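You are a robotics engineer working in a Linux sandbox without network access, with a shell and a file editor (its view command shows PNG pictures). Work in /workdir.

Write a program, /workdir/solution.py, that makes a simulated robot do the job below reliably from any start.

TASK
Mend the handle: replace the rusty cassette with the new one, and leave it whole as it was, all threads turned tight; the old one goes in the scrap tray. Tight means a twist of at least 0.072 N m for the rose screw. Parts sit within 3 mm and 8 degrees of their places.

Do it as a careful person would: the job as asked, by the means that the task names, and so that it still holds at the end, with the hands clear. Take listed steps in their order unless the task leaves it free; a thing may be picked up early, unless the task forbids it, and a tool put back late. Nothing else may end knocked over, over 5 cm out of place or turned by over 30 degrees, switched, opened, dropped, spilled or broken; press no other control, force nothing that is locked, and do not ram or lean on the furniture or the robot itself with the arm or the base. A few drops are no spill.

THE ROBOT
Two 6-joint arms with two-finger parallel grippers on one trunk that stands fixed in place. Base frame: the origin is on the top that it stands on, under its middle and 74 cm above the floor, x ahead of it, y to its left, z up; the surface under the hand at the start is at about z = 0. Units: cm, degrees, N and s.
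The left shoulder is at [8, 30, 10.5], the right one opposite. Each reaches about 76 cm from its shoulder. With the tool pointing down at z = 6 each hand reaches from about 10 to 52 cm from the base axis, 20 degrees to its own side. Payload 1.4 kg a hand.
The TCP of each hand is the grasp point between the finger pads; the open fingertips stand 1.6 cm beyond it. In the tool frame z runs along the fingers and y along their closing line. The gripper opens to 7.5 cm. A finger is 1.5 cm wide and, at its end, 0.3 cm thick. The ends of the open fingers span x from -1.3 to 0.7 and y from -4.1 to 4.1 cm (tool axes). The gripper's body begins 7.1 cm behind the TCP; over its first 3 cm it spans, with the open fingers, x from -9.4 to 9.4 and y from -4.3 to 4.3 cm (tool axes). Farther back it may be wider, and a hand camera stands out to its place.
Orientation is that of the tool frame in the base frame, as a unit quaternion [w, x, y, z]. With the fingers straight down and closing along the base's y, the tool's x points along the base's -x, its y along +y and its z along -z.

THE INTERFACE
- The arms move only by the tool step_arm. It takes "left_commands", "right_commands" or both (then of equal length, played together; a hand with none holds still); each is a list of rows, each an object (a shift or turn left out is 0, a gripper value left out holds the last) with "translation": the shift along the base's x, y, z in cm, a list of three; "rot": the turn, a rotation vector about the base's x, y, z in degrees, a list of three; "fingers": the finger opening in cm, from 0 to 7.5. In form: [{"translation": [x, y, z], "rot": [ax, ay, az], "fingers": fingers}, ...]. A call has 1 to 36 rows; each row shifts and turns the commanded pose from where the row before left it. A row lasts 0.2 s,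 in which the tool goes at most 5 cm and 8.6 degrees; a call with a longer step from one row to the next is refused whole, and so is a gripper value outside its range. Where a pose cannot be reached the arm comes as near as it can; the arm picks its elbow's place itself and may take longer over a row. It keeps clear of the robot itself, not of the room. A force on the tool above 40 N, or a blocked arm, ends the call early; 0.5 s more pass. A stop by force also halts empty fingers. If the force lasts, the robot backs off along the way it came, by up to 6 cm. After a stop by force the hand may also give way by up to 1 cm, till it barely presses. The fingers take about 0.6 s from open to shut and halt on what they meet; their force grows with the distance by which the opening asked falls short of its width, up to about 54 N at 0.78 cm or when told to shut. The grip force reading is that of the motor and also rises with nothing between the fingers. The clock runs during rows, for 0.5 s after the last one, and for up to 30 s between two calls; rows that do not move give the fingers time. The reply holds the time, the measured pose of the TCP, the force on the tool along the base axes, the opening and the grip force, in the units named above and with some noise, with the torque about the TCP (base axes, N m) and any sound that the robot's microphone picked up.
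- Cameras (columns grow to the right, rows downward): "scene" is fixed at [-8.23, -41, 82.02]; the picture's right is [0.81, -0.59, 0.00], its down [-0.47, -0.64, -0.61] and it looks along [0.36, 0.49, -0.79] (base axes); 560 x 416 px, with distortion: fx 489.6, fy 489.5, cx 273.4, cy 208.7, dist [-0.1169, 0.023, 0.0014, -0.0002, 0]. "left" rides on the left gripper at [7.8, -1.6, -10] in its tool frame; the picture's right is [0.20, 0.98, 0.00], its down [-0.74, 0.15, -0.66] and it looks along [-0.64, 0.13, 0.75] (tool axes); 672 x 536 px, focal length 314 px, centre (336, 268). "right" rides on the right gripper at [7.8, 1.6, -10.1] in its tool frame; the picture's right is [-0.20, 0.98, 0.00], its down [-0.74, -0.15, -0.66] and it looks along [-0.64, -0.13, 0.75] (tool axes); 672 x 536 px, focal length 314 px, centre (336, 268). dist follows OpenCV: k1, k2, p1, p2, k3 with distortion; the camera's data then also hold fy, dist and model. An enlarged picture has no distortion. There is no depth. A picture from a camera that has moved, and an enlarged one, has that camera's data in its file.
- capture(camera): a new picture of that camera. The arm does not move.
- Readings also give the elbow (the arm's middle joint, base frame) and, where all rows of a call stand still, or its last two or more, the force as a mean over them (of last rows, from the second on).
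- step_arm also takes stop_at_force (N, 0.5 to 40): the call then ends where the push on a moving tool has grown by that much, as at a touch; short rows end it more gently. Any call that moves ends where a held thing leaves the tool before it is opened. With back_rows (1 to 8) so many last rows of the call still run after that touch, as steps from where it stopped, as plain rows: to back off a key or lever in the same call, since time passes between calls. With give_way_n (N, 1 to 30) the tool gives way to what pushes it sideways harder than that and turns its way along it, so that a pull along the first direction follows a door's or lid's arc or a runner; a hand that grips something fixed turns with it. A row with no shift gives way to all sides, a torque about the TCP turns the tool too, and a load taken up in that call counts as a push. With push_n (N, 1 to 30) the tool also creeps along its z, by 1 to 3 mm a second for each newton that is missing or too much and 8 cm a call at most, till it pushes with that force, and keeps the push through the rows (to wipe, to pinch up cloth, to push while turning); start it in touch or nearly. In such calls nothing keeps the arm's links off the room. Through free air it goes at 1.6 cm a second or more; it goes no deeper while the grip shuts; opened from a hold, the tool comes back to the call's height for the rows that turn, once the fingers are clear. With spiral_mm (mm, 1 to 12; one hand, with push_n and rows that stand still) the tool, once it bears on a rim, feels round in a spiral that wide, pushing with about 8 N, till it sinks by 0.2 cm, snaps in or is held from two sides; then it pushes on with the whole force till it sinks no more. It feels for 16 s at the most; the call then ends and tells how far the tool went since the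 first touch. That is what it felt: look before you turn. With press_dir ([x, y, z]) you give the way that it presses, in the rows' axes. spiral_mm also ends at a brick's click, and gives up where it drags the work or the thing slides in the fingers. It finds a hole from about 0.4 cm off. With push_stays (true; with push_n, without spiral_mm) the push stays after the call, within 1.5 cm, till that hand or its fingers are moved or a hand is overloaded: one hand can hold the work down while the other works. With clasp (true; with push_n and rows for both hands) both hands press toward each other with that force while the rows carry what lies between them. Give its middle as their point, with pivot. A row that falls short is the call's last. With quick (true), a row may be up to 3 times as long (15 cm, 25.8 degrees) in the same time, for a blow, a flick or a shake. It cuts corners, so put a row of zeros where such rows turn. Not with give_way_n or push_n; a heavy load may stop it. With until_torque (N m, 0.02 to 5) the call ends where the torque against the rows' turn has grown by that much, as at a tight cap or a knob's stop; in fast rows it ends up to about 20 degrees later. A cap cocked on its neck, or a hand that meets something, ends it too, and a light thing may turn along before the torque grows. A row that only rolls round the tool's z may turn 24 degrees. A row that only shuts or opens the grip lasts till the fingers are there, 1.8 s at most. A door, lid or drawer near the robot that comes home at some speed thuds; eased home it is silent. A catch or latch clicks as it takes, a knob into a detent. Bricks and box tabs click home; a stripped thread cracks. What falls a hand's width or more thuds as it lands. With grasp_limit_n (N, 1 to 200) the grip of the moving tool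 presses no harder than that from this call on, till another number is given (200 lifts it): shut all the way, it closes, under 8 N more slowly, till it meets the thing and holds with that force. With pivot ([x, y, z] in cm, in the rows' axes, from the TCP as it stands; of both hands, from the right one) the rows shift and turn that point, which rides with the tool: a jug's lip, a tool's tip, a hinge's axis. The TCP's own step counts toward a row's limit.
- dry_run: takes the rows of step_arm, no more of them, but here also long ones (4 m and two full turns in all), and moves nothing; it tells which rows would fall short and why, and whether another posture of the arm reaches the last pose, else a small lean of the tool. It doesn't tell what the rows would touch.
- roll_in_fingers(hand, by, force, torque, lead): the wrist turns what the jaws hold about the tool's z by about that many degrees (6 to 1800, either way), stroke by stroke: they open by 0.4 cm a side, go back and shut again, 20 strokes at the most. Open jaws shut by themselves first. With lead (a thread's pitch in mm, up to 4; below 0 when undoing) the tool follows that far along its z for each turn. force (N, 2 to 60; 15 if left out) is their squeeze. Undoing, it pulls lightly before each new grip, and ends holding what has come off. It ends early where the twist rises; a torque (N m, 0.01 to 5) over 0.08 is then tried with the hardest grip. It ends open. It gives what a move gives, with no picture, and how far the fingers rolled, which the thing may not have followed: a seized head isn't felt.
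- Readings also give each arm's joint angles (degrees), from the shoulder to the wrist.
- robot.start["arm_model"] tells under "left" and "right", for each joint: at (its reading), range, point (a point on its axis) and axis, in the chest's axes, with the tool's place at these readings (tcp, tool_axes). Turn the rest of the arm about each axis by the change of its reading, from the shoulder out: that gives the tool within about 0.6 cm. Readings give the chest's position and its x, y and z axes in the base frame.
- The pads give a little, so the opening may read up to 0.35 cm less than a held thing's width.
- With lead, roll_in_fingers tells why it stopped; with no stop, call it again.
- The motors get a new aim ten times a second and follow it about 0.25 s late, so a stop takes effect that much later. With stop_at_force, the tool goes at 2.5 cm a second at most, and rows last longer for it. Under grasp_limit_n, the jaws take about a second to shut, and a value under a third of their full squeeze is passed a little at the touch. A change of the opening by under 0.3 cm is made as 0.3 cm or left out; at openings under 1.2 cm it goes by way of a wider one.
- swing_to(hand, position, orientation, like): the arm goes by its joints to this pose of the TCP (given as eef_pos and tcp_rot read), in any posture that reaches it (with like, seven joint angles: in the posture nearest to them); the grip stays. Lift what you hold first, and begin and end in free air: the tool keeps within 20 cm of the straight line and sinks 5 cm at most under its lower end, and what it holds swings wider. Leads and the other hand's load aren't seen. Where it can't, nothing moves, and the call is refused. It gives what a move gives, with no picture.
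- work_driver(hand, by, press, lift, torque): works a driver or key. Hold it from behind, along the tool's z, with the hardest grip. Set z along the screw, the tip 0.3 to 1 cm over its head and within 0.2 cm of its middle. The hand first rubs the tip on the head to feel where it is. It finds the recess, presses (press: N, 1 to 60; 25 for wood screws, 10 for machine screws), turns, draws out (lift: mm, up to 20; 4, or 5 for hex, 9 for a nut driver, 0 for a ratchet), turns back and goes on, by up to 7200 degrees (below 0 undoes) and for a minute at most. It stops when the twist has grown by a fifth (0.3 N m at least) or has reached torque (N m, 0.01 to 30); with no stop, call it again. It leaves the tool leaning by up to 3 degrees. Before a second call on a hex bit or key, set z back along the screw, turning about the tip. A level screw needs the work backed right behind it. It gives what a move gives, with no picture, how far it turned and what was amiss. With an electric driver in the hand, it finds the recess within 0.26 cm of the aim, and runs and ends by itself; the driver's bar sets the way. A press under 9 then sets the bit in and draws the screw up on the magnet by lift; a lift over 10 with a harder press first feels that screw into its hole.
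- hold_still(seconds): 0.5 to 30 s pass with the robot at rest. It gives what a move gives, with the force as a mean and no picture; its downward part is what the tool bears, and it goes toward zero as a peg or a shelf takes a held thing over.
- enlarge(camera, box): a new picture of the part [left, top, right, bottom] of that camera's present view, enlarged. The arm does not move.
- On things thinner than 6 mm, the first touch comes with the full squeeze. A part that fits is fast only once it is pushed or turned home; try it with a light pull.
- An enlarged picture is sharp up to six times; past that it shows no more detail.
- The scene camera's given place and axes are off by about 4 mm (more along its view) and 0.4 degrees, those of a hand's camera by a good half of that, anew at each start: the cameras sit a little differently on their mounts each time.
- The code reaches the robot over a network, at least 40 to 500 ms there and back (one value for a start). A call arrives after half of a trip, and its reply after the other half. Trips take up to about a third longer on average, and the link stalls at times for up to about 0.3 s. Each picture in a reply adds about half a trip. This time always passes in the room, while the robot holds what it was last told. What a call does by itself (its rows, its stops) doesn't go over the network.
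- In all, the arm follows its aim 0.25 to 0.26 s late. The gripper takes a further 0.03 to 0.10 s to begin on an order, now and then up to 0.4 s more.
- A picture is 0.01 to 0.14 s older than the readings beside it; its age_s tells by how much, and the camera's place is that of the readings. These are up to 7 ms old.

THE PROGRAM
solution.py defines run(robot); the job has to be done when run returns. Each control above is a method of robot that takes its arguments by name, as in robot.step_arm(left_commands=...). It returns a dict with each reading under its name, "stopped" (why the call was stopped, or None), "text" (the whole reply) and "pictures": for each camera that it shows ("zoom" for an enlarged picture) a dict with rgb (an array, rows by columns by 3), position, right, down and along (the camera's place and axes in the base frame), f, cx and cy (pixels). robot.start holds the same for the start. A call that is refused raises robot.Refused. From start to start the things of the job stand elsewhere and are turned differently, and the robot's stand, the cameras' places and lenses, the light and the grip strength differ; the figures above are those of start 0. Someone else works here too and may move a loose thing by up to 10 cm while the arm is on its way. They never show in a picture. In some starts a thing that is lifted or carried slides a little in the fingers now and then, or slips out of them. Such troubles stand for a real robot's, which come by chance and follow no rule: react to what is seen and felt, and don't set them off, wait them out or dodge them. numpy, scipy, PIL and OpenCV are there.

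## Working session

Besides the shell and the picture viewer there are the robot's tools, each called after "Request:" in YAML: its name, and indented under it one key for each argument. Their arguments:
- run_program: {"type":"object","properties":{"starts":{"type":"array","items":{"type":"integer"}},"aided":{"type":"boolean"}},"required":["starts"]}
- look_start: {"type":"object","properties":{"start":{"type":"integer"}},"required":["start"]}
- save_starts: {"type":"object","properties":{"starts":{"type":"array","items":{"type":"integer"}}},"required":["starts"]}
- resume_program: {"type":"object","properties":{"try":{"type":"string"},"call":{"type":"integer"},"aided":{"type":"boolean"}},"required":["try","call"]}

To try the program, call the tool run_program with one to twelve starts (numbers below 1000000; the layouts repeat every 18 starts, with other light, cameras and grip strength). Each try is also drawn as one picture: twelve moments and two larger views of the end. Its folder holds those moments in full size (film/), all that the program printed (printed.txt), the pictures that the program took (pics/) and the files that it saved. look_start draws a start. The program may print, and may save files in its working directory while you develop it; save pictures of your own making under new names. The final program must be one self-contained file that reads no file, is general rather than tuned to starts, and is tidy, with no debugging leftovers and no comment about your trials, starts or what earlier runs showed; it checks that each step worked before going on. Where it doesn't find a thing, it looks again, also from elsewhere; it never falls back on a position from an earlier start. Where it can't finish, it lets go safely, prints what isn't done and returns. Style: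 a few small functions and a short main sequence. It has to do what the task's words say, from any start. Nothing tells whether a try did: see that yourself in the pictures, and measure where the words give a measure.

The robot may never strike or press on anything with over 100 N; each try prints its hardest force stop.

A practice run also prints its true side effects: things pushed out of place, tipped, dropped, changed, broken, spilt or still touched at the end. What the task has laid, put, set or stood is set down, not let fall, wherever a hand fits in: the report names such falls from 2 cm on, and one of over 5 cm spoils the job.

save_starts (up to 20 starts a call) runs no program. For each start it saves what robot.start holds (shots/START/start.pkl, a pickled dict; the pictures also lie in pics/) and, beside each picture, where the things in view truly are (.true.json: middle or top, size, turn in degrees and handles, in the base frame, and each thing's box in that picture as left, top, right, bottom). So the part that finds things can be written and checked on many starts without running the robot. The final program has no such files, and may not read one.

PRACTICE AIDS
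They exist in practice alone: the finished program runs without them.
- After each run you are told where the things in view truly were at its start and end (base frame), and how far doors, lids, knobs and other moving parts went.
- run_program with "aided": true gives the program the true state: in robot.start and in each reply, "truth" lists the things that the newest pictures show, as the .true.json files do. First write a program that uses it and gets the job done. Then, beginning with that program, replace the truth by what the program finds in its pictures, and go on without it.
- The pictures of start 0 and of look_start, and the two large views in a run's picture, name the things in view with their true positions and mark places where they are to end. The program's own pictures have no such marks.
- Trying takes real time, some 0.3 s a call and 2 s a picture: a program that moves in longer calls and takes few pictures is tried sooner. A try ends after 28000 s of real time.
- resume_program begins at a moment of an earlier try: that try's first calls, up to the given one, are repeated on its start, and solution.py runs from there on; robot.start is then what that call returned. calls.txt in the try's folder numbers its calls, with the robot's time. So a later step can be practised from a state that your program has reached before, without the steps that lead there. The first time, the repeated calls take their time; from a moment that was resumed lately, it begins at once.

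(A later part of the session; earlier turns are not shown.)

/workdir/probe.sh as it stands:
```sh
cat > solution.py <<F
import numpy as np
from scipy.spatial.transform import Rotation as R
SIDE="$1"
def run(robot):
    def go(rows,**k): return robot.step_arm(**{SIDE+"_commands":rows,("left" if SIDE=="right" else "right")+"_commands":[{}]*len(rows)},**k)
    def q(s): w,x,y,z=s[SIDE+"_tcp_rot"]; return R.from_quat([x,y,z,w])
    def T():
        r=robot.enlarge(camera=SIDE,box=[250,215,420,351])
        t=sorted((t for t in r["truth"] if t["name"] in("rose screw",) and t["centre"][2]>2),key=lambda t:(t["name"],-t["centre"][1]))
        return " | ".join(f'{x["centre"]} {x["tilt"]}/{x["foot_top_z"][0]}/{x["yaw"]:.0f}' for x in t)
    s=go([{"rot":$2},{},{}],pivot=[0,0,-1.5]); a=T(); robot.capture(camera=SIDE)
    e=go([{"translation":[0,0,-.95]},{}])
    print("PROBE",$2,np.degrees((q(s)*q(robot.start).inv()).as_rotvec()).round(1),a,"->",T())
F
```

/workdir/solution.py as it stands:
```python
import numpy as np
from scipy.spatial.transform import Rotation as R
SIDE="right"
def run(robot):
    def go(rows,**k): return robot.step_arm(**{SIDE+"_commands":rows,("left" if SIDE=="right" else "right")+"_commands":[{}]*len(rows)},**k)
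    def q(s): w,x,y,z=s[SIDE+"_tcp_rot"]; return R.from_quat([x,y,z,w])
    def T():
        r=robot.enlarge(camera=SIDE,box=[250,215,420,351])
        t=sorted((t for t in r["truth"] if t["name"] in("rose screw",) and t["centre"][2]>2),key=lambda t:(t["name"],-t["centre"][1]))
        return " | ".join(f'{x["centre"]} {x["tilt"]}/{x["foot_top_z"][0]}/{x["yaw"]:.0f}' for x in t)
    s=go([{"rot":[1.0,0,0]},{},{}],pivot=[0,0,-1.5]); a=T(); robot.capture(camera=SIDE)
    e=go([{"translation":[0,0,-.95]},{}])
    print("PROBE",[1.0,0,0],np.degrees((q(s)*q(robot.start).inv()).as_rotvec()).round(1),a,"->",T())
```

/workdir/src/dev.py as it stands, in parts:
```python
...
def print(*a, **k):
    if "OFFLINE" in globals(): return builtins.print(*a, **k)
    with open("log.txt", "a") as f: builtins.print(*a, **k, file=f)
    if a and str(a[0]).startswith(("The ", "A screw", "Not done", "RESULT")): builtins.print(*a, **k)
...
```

```bash
cd /workdir && cat > t24.py <<'E'
import sys,glob,re
for d in sorted(glob.glob(f'runs/{sys.argv[1]}_*')):
    own=turn=''; prev=True
    for l in open(d+'/log.txt'):
        if l.startswith('   own'): own=re.sub(r'\s+',' ',l[7:-1]); own=own[:own.index('yaw')]+re.search(r'push (\[.*?\])',l)[1]
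        if l.startswith('   turn'): turn=re.sub(r'\s+',' ',l[l.index('read'):-1]); turn=re.sub(r'turn \[.*?\]','',turn)
        if l.startswith('truly') and own:
            t=eval(l[15:l.rindex(')]')+2]); s=t[2:]
            ok=len(s)==2 and all(x[1]==0 and x[2]==3.3 for x in s)
            if prev: print('ok  ' if ok else 'MISS',d[-3:],own,turn)
            own=''; prev=ok
            if len(s)<2 or max(x[1] for x in s)>60: break
E
python3 t24.py 060 | sort | cut -c1-170
```

```text
MISS 225 [ 0.01 -0.03] [-0.04 -0.08] [1. 1.] read [-0.24 -0.31 1.31] bend [-0.06 -0. 0.04 0.06 0.06 0.1 ]  [-1.4 0.5 -0.7]
MISS 227 [ 0.1 -0.01] [0.01 0.01] [ 1. -1.] read [-0.26 0.26 1.14] bend [-0.04 0.03 0.05 0.23 0.03 0.03]  [-0.9 1.5 -0.3]
MISS 227 [0.01 0. ] [0.01 0.01] [1. 1.] read [-0.22 -0.3 1.11] bend [-0.04 -0.03 0.02 0.01 0.01 0.05]  [-1.3 0.5 -0.8]
MISS 228 [-0.02 -0.02] [-0.08 -0.01] [1. 1.] read [-0.3 -0.29 1.17] bend [-0.01 -0.05 0.02 -0.06 0.02 0.18]  [ 0.6 -0.7 0.5]
MISS 229 [0.22 0.08] [-0.03 -0.05] [-1. -1.] read [0.26 0.32 1.08] bend [ 0.09 0.01 -0.01 0.11 -0.28 -0.16]  [-0.7 0.4 0. ]
MISS 231 [-0. 0.02] [-0.01 0.01] [1. 1.] read [-0.24 -0.26 1.31] bend [-0.13 -0.08 0.04 -0.1 0.07 -0.1 ]  [-1.5 -1.1 1.3]
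MISS 233 [ 0.03 -0.07] [-0.05 -0.06] [1. 1.] read [-0.29 -0.29 1.12] bend [-0.02 -0.05 0.03 -0.08 0. 0.14]  [-0.2 -0.3 -0.5]
MISS 233 [-0.02 -0.02] [-0.03 -0.02] [ 1. -1.] read [-0.24 0.25 1.04] bend [-0.03 0.05 0. 0.28 0.08 0.14]  [-0.5 1.4 0.7]
MISS 234 [-0.01 0. ] [ 0.01 -0.02] [1. 1.] read [-0.26 -0.28 1.21] bend [-0.04 -0.04 0.04 -0.04 -0.07 0. ]  [-0.9 0.8 0.1]
ok   224 [ 0.01 -0.03] [-0.04 -0.02] [-1. -1.] read [0.12 0.24 1.1 ] bend [ 0.06 0.07 -0.23 0.28 -0.13 0.17]  [1.5 0.1 0.5]
ok   224 [-0.01 -0.05] [-0.03 -0.06] [-1. -1.] read [0.13 0.25 1.37] bend [ 0.07 0.05 -0.17 0.25 -0.16 0.15]  [ 0.8 0.9 -0.4]
ok   224 [-0.03 -0.02] [-0.03 -0.04] [1. 1.] read [-0.28 -0.18 1.14] bend [ 0.01 -0. -0.01 0.07 -0.09 0.01]  [ 0.2 -1.4 1.2]
ok   224 [0.06 0.02] [-0. 0.02] [-1. -1.] read [0.13 0.26 1.26] bend [ 0.07 0.05 -0.17 0.22 -0.16 0.13]  [-0.6 0.9 -0.5]
ok   226 [ 0.02 -0.04] [-0.03 -0.01] [1. 1.] read [-0.26 -0.17 1.29] bend [-0.01 -0.12 0.01 -0.03 0.02 0.02]  [ 1.1 -0.1 -0.7]
ok   226 [-0. -0.06] [-0.07 -0.06] [-1. -1.] read [0.25 0.22 1.23] bend [ 0.06 0.05 -0.01 0.09 -0.18 -0.06]  [ 0.9 -0.1 1. ]
ok   227 [-0.02 -0.01] [-0.04 0. ] [-1. -1.] read [0.14 0.2 1.04] bend [ 0.07 0.04 -0.14 0.18 -0.12 0.19]  [ 1.1 2.2 -0.1]
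ok   227 [0.06 0.04] [-0.05 0.05] [1. 1.] read [-0.28 -0.26 1.24] bend [-0.04 -0.02 0.02 -0.04 -0.03 -0.01]  [0.7 0.2 1. ]
ok   228 [-0.03 -0.03] [-0.03 -0.06] [1. 1.] read [-0.3 -0.22 1.25] bend [ 0. -0.09 0.04 -0.06 -0.02 -0.18]  [-0.5 -2.2 -0.4]
ok   229 [ 0.09 -0.01] [-0.12 0. ] [1. 1.] read [-0.28 -0.26 1.12] bend [-0.03 -0.1 0.02 -0.12 -0.02 -0.03]  [-0.8 0.7 0.1]
ok   229 [-0.02 0. ] [ 0.02 -0.03] [1. 1.] read [-0.27 -0.26 1.39] bend [ 0.03 -0.05 0.04 0. -0.02 0.02]  [-0.7 -0.2 0.3]
ok   229 [-0.03 -0.01] [-0.01 -0.02] [1. 1.] read [-0.3 -0.26 1.18] bend [-0.01 -0.06 0.05 -0.08 -0.01 -0.03]  [-0.5 -0.2 -0.1]
ok   230 [-0.01 -0.03] [-0.07 -0.02] [1. 1.] read [-0.32 -0.28 1.15] bend [-0. -0.04 0.02 -0.07 -0.05 0.04]  [-0.1 0.3 -0.2]
ok   230 [-0.02 -0.01] [-0.05 0. ] [1. 1.] read [-0.38 -0.16 1.29] bend [ 0.04 -0.12 0.04 -0.08 -0.07 -0.18]  [ 0.3 0.2 -0.3]
ok   230 [-0.03 -0.06] [0.05 0.12] [-1. -1.] read [0.26 0.2 1.06] bend [-0.01 0.12 0.01 0.17 -0.16 0.1 ]  [0.1 1.1 0.1]
ok   231 [-0.09 -0.03] [ 0.06 -0.02] [1. 1.] read [-0.2 -0.22 1.3 ] bend [-0.07 -0.09 0.05 -0.11 0.08 -0.07]  [-0.5 -0.6 0.4]
ok   231 [-0.09 -0.04] [ 0.07 -0.03] [1. 1.] read [-0.25 -0.26 1.29] bend [-0.07 -0.09 0.01 -0.09 0.1 -0.1 ]  [-0.3 -0.6 0.8]
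ok   231 [-0.09 -0.05] [ 0.07 -0.03] [1. 1.] read [-0.26 -0.26 1.22] bend [-0.03 -0.11 0.02 -0.09 0.07 -0.04]  [ 0.7 -1.1 -0.1]
ok   232 [ 0.01 -0.1 ] [-0.03 -0.07] [1. 1.] read [-0.22 -0.24 1.32] bend [-0.11 -0.08 0.03 -0.18 0.01 -0.08]  [-2. -0.1 0.9]
ok   232 [-0.01 -0.02] [-0.04 -0.02] [1. 1.] read [-0.18 -0.19 1.23] bend [-0.11 -0.12 0.06 -0.19 -0.01 -0.11]  [-1.7 -1.1 -1.3]
ok   232 [-0.03 -0.04] [ 0.02 -0.03] [1. 1.] read [-0.21 -0.23 1.31] bend [-0.07 -0.06 0.04 -0.18 -0.08 -0.06]  [-1.1 -0.8 -1.2]
ok   232 [-0.04 -0.01] [-0.04 -0.02] [1. 1.] read [-0.16 -0.22 1.23] bend [-0.13 -0.11 0.05 -0.15 0.03 -0.13]  [-1.9 -0.4 -0.7]
ok   233 [-0. 0.01] [-0.1 0.04] [ 1. -1.] read [-0.25 0.26 0.98] bend [-0.03 0.06 -0. 0.2 0.14 0.07]  [ 0.1 1.8 -0.7]
ok   233 [0.01 0.03] [-0.08 -0.07] [1. 1.] read [-0.34 -0.26 1.28] bend [ 0.02 -0.11 0.03 0.02 0.01 -0.14]  [ 0.3 -0.4 0.7]
ok   235 [-0.03 -0.01] [-0.03 -0.04] [1. 1.] read [-0.2 -0.22 1.18] bend [-0.07 -0.05 0.03 -0.11 0.03 -0.01]  [-2. -0.7 1. ]
ok   235 [-0.05 -0.02] [ 0.02 -0.05] [1. 1.] read [-0.2 -0.19 1.19] bend [-0.07 -0.07 0.04 -0.13 0. -0.03]  [-1.6 -0.6 0.5]
ok   235 [-0.05 0. ] [-0.03 -0.02] [1. 1.] read [-0.18 -0.21 1.24] bend [-0.09 -0.05 0.05 -0.11 0.03 -0.04]  [-0.3 -0.3 0. ]
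ok   235 [-0.07 0. ] [0.02 0.01] [ 1. -1.] read [-0.32 0.34 1.18] bend [ 0.01 0.04 -0.02 0.1 -0.01 -0.03]  [ 0. -0.3 0.5]
```

```bash
cd /workdir && grep -n -E "^   to \[0|^   own|^drop|^PLAN plate" runs/060_start234/log.txt | cut -c1-200 | head -14; awk '$1>=296 && $1<=345' runs/060_start234/calls.txt | awk '{printf "%s:%s:%s ",$1,$2,substr($4,1,4)}'; ls runs/060_start234/pics | wc -l
```

```text
117:PLAN plate right yaw 45 lean 0 494.5 call 223
148:   to [0.  0.  3.5] -180 yaw 75 580.5 call 276
154:PLAN plate right yaw 0 lean 0 598.4 call 288
160:   to [0.  0.  4.5] 0 yaw 45 612.1 call 297
165:   own [-0.02 -0.01] [ 0.01 -0.02] yaw -0.4 push [1. 1.] tilt [-0.57  0.9 ]
169:   own [-0.02 -0.01] [-0.   -0.02] yaw -0.3 push [1. 1.] tilt [-0.59  0.81]
173:   own [-0.01  0.  ] [ 0.01 -0.02] yaw -0.3 push [1. 1.] tilt [-0.81  1.05]
177:drop           [([0.0, 0.0, 4.0], 0, 3.5, -90.0), ([0.0, 0.0, 6.1], 1, 5.7, -90.0), ([0.0, 1.8, 5.5], 1, 4.0, 7.0), ([0.0, -1.8, 5.5], 1, 4.0, -106.0)] [-0.9  0.8  1.3]
186:PLAN plate right yaw 45 lean 0 657.3 call 339
192:   to [0.  0.  4.5] 0 yaw 45 675.7 call 352
198:   to [0.  0.  4.5] 0 yaw 43 690.8 call 363
203:   own [-0.2  -0.22] [-0.02  0.1 ] yaw -2.9 push [1. 1.] tilt [ 1.14 -2.4 ]
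207:   own [-0.2  -0.22] [-0.02  0.1 ] yaw -2.9 push [1. 1.] tilt [ 1.14 -2.4 ]
211:   own [-0.2  -0.23] [-0.03  0.11] yaw -2.8 push [1. 1.] tilt [ 1.12 -2.48]
296:610.0:step 297:612.1:step 298:614.8:step 299:615.0:capt 300:615.4:enla 301:616.8:step 302:617.9:step 303:619.0:step 304:620.1:step 305:621.8:step 306:622.0:enla 307:624.0:step 308:624.2:capt 309:625.3:step 310:625.5:enla 311:630.6:step 312:630.8:capt 313:631.9:step 314:632.1:enla 315:637.2:step 316:637.4:capt 317:638.4:step 318:638.6:enla 319:639.3:capt 320:639.6:enla 321:640.8:step 322:641.0:capt 323:642.2:step 324:643.4:step 325:644.9:step 326:646.2:step 327:646.4:enla 328:649.2:step 329:649.4:capt 330:649.7:enla 331:650.3:enla 332:651.9:step 333:653.2:step 334:654.3:step 335:654.5:capt 336:657.3:step 337:657.5:capt 338:657.9:capt 339:658.2:enla 340:660.5:step 341:660.6:capt 342:661.0:enla 343:662.5:step 344:663.6:step 345:665.1:step 256
```

```bash
cd /workdir && sh probe.sh right "[-1.0,0,0]"
```

```text
(no output)
```

Request:
resume_program:
  try: "060_start234"
  call: 320
  aided: true

```text
start 234: the program ran to its end; ended at 643 s after 5 calls; force stops 0; side effects: handle plate is still touched; picture: runs/067_start234/film.png
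truly, at the start (base frame, cm): rose cover middle [23.0, -12.5, 4.8], turned -90.0 degrees; door lever middle [23.0, -7.6, 8.1], turned -90.0 degrees; handle scrap top [33.6, 15.8, 0.4], turned -76.0 degrees; scrap tray middle [33.6, 15.8, 1.1], turned -76.0 degrees; door handle leaflet middle [54.1, 4.1, 13.3], turned -96.0 degrees; cross screwdriver middle [12.7, 7.0, 1.5], turned -109.0 degrees
truly, at the end (base frame, cm): new cassette middle [23.0, -12.5, 4.0], turned -90.0 degrees; rose plate middle [23.0, -12.5, 5.2], turned -90.0 degrees; rose screw middle [23.0, -10.7, 4.7], turned -19.0 degrees; rose screw middle [23.0, -14.3, 4.7], turned -102.0 degrees; rose cover middle [19.1, -5.5, 4.8], turned -60.0 degrees; door lever middle [17.4, -15.1, 2.8], turned -90.0 degrees; rusty cassette middle [32.4, 16.5, 0.9], turned -60.0 degrees; handle scrap top [33.6, 15.8, 0.4], turned -76.0 degrees; cross screwdriver middle [12.7, 7.0, 1.5], turned -109.0 degrees; scrap tray middle [33.6, 15.8, 1.1], turned -76.0 degrees; door handle leaflet middle [54.1, 4.1, 13.3], turned -96.0 degrees
PROBE [-1.0, 0, 0] [-1.2 -0.   0.3] [23.0, -10.7, 5.4] 2/3.9/7 | [23.0, -14.3, 5.5] 2/4.0/-106 -> [23.0, -10.7, 4.7] 0/3.3/-19 | [23.0, -14.3, 4.7] 0/3.3/-102
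```

```bash
cd /workdir && sh probe.sh right "[0,1.0,0]"
```

```text
(no output)
```

Request:
resume_program:
  try: "060_start234"
  call: 320
  aided: true

```text
start 234: the program ran to its end; ended at 643 s after 5 calls; force stops 0; side effects: handle plate is still touched; picture: runs/068_start234/film.png
truly, at the start (base frame, cm): rose cover middle [23.0, -12.5, 4.8], turned -90.0 degrees; door lever middle [23.0, -7.6, 8.1], turned -90.0 degrees; handle scrap top [33.6, 15.8, 0.4], turned -76.0 degrees; scrap tray middle [33.6, 15.8, 1.1], turned -76.0 degrees; door handle leaflet middle [54.1, 4.1, 13.3], turned -96.0 degrees; cross screwdriver middle [12.7, 7.0, 1.5], turned -109.0 degrees
truly, at the end (base frame, cm): new cassette middle [23.0, -12.5, 4.0], turned -91.0 degrees; rose plate middle [23.0, -12.5, 5.2], turned -90.0 degrees; rose screw middle [23.0, -10.7, 4.7], turned 7.0 degrees; rose screw middle [23.0, -14.3, 4.7], turned -106.0 degrees; rose cover middle [19.1, -5.5, 4.8], turned -60.0 degrees; door lever middle [17.4, -15.1, 2.8], turned -90.0 degrees; rusty cassette middle [32.4, 16.5, 0.9], turned -60.0 degrees; handle scrap top [33.6, 15.8, 0.4], turned -76.0 degrees; cross screwdriver middle [12.7, 7.0, 1.5], turned -109.0 degrees; scrap tray middle [33.6, 15.8, 1.1], turned -76.0 degrees; door handle leaflet middle [54.1, 4.1, 13.3], turned -96.0 degrees
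PROBE [0, 1.0, 0] [-0.2  0.9  0. ] [23.0, -10.7, 5.4] 2/3.9/7 | [23.0, -14.3, 5.4] 2/4.0/-106 -> [23.0, -10.7, 4.7] 0/3.3/7 | [23.0, -14.3, 4.7] 0/3.3/-106
```

```bash
cd /workdir && sh probe.sh right "[1.0,0,0]"
```

```text
(no output)
```

Request:
resume_program:
  try: "060_start234"
  call: 320
  aided: true

```text
start 234: the program ran to its end; ended at 643 s after 5 calls; force stops 0; side effects: handle plate is still touched; picture: runs/069_start234/film.png
truly, at the start (base frame, cm): rose cover middle [23.0, -12.5, 4.8], turned -90.0 degrees; door lever middle [23.0, -7.6, 8.1], turned -90.0 degrees; handle scrap top [33.6, 15.8, 0.4], turned -76.0 degrees; scrap tray middle [33.6, 15.8, 1.1], turned -76.0 degrees; door handle leaflet middle [54.1, 4.1, 13.3], turned -96.0 degrees; cross screwdriver middle [12.7, 7.0, 1.5], turned -109.0 degrees
truly, at the end (base frame, cm): new cassette middle [23.0, -12.5, 4.0], turned -87.0 degrees; rose plate middle [23.0, -12.5, 5.2], turned -90.0 degrees; rose screw middle [23.0, -10.7, 4.7], turned 5.0 degrees; rose screw middle [23.0, -14.3, 4.7], turned -106.0 degrees; rose cover middle [19.1, -5.5, 4.8], turned -60.0 degrees; door lever middle [17.4, -15.1, 2.8], turned -90.0 degrees; rusty cassette middle [32.4, 16.5, 0.9], turned -60.0 degrees; handle scrap top [33.6, 15.8, 0.4], turned -76.0 degrees; cross screwdriver middle [12.7, 7.0, 1.5], turned -109.0 degrees; scrap tray middle [33.6, 15.8, 1.1], turned -76.0 degrees; door handle leaflet middle [54.1, 4.1, 13.3], turned -96.0 degrees
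PROBE [1.0, 0, 0] [ 0.6  0.  -0. ] [23.0, -10.7, 5.4] 1/3.9/7 | [23.0, -14.3, 5.4] 1/3.9/-106 -> [23.0, -10.7, 4.7] 0/3.3/5 | [23.0, -14.3, 4.7] 0/3.3/-106
```

```bash
cd /workdir && sh probe.sh right "[0,-1.0,0]"
```

```text
(no output)
```

Request:
resume_program:
  try: "060_start234"
  call: 320
  aided: true

```text
start 234: the program ran to its end; ended at 643 s after 5 calls; force stops 0; side effects: handle plate is still touched; picture: runs/070_start234/film.png
truly, at the start (base frame, cm): rose cover middle [23.0, -12.5, 4.8], turned -90.0 degrees; door lever middle [23.0, -7.6, 8.1], turned -90.0 degrees; handle scrap top [33.6, 15.8, 0.4], turned -76.0 degrees; scrap tray middle [33.6, 15.8, 1.1], turned -76.0 degrees; door handle leaflet middle [54.1, 4.1, 13.3], turned -96.0 degrees; cross screwdriver middle [12.7, 7.0, 1.5], turned -109.0 degrees
truly, at the end (base frame, cm): new cassette middle [23.0, -12.5, 4.0], turned -90.0 degrees; rose plate middle [23.0, -12.5, 5.2], turned -90.0 degrees; rose screw middle [23.0, -10.7, 4.7], turned 6.0 degrees; rose screw middle [23.0, -14.3, 4.7], turned -106.0 degrees; rose cover middle [19.1, -5.5, 4.8], turned -60.0 degrees; door lever middle [17.4, -15.1, 2.8], turned -90.0 degrees; rusty cassette middle [32.4, 16.5, 0.9], turned -60.0 degrees; handle scrap top [33.6, 15.8, 0.4], turned -76.0 degrees; cross screwdriver middle [12.7, 7.0, 1.5], turned -109.0 degrees; scrap tray middle [33.6, 15.8, 1.1], turned -76.0 degrees; door handle leaflet middle [54.1, 4.1, 13.3], turned -96.0 degrees
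PROBE [0, -1.0, 0] [-0.1 -0.8  0.1] [23.0, -10.7, 5.3] 1/3.9/7 | [23.0, -14.3, 5.4] 1/3.9/-106 -> [23.0, -10.7, 4.7] 0/3.3/6 | [23.0, -14.3, 4.7] 0/3.3/-106
```

```bash
cd /workdir; wc -l src/*.py; cat build.sh; cat probe.sh; ls
```

```text
  106 src/1_geo.py
  151 src/2_see.py
  268 src/2_shape.py
  275 src/3_hand.py
  584 src/4_job.py
   73 src/dev.py
    8 src/dev_end.py
 1465 total
if [ "$1" = final ]; then cat src/[1-4]_*.py | grep -v '#DEV$' > solution.py; else cat src/[1-4]_*.py src/dev.py $@ src/dev_end.py > solution.py; fi
python3 -m py_compile solution.py
cat > solution.py <<F
import numpy as np
from scipy.spatial.transform import Rotation as R
SIDE="$1"
def run(robot):
    def go(rows,**k): return robot.step_arm(**{SIDE+"_commands":rows,("left" if SIDE=="right" else "right")+"_commands":[{}]*len(rows)},**k)
    def q(s): w,x,y,z=s[SIDE+"_tcp_rot"]; return R.from_quat([x,y,z,w])
    def T():
        r=robot.enlarge(camera=SIDE,box=[250,215,420,351])
        t=sorted((t for t in r["truth"] if t["name"] in("rose screw",) and t["centre"][2]>2),key=lambda t:(t["name"],-t["centre"][1]))
        return " | ".join(f'{x["centre"]} {x["tilt"]}/{x["foot_top_z"][0]}/{x["yaw"]:.0f}' for x in t)
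    s=go([{"rot":$2},{},{}],pivot=[0,0,-1.5]); a=T(); robot.capture(camera=SIDE)
    e=go([{"translation":[0,0,-.95]},{}])
    print("PROBE",$2,np.degrees((q(s)*q(robot.start).inv()).as_rotvec()).round(1),a,"->",T())
F
__pycache__
arm.py
b0.py
b1.py
b2.py
bs.py
build.sh
cal1.py
cal2.py
cal3.py
cal4.py
drop.sh
dv.py
exp1.py
exp2.py
exp3.py
exp4.py
exp5.py
exp6.py
exp7.py
exp8.py
f2.py
fake.py
ff.sh
fine.sh
graze.sh
graze2.sh
graze3.sh
ins.py
ins2.py
ins3.py
ins4.py
kin.py
lib.py
mk.sh
mont.py
off.py
pics
plan_off.py
probe.sh
r.py
runs
scan.sh
shots
solution.py
src
src_bak1
src_bak2
src_bak3
src_bak4
src_bak5
src_bak6
src_bak7
start0
stub.py
t.py
t1.py
t10.py
t11.py
t12.py
t13.py
t14.py
t15.py
t16.py
t17.py
t18.py
t19.py
t2.py
t20.py
t21.py
t22.py
t23.py
t24.py
t5.py
t6.py
t7.py
t8.py
t9.py
tmp
vis.py
x1.py
x2.py
x3.py
x4.py
x5.py
x6.py
x7.py
x8.py
x9.py
```

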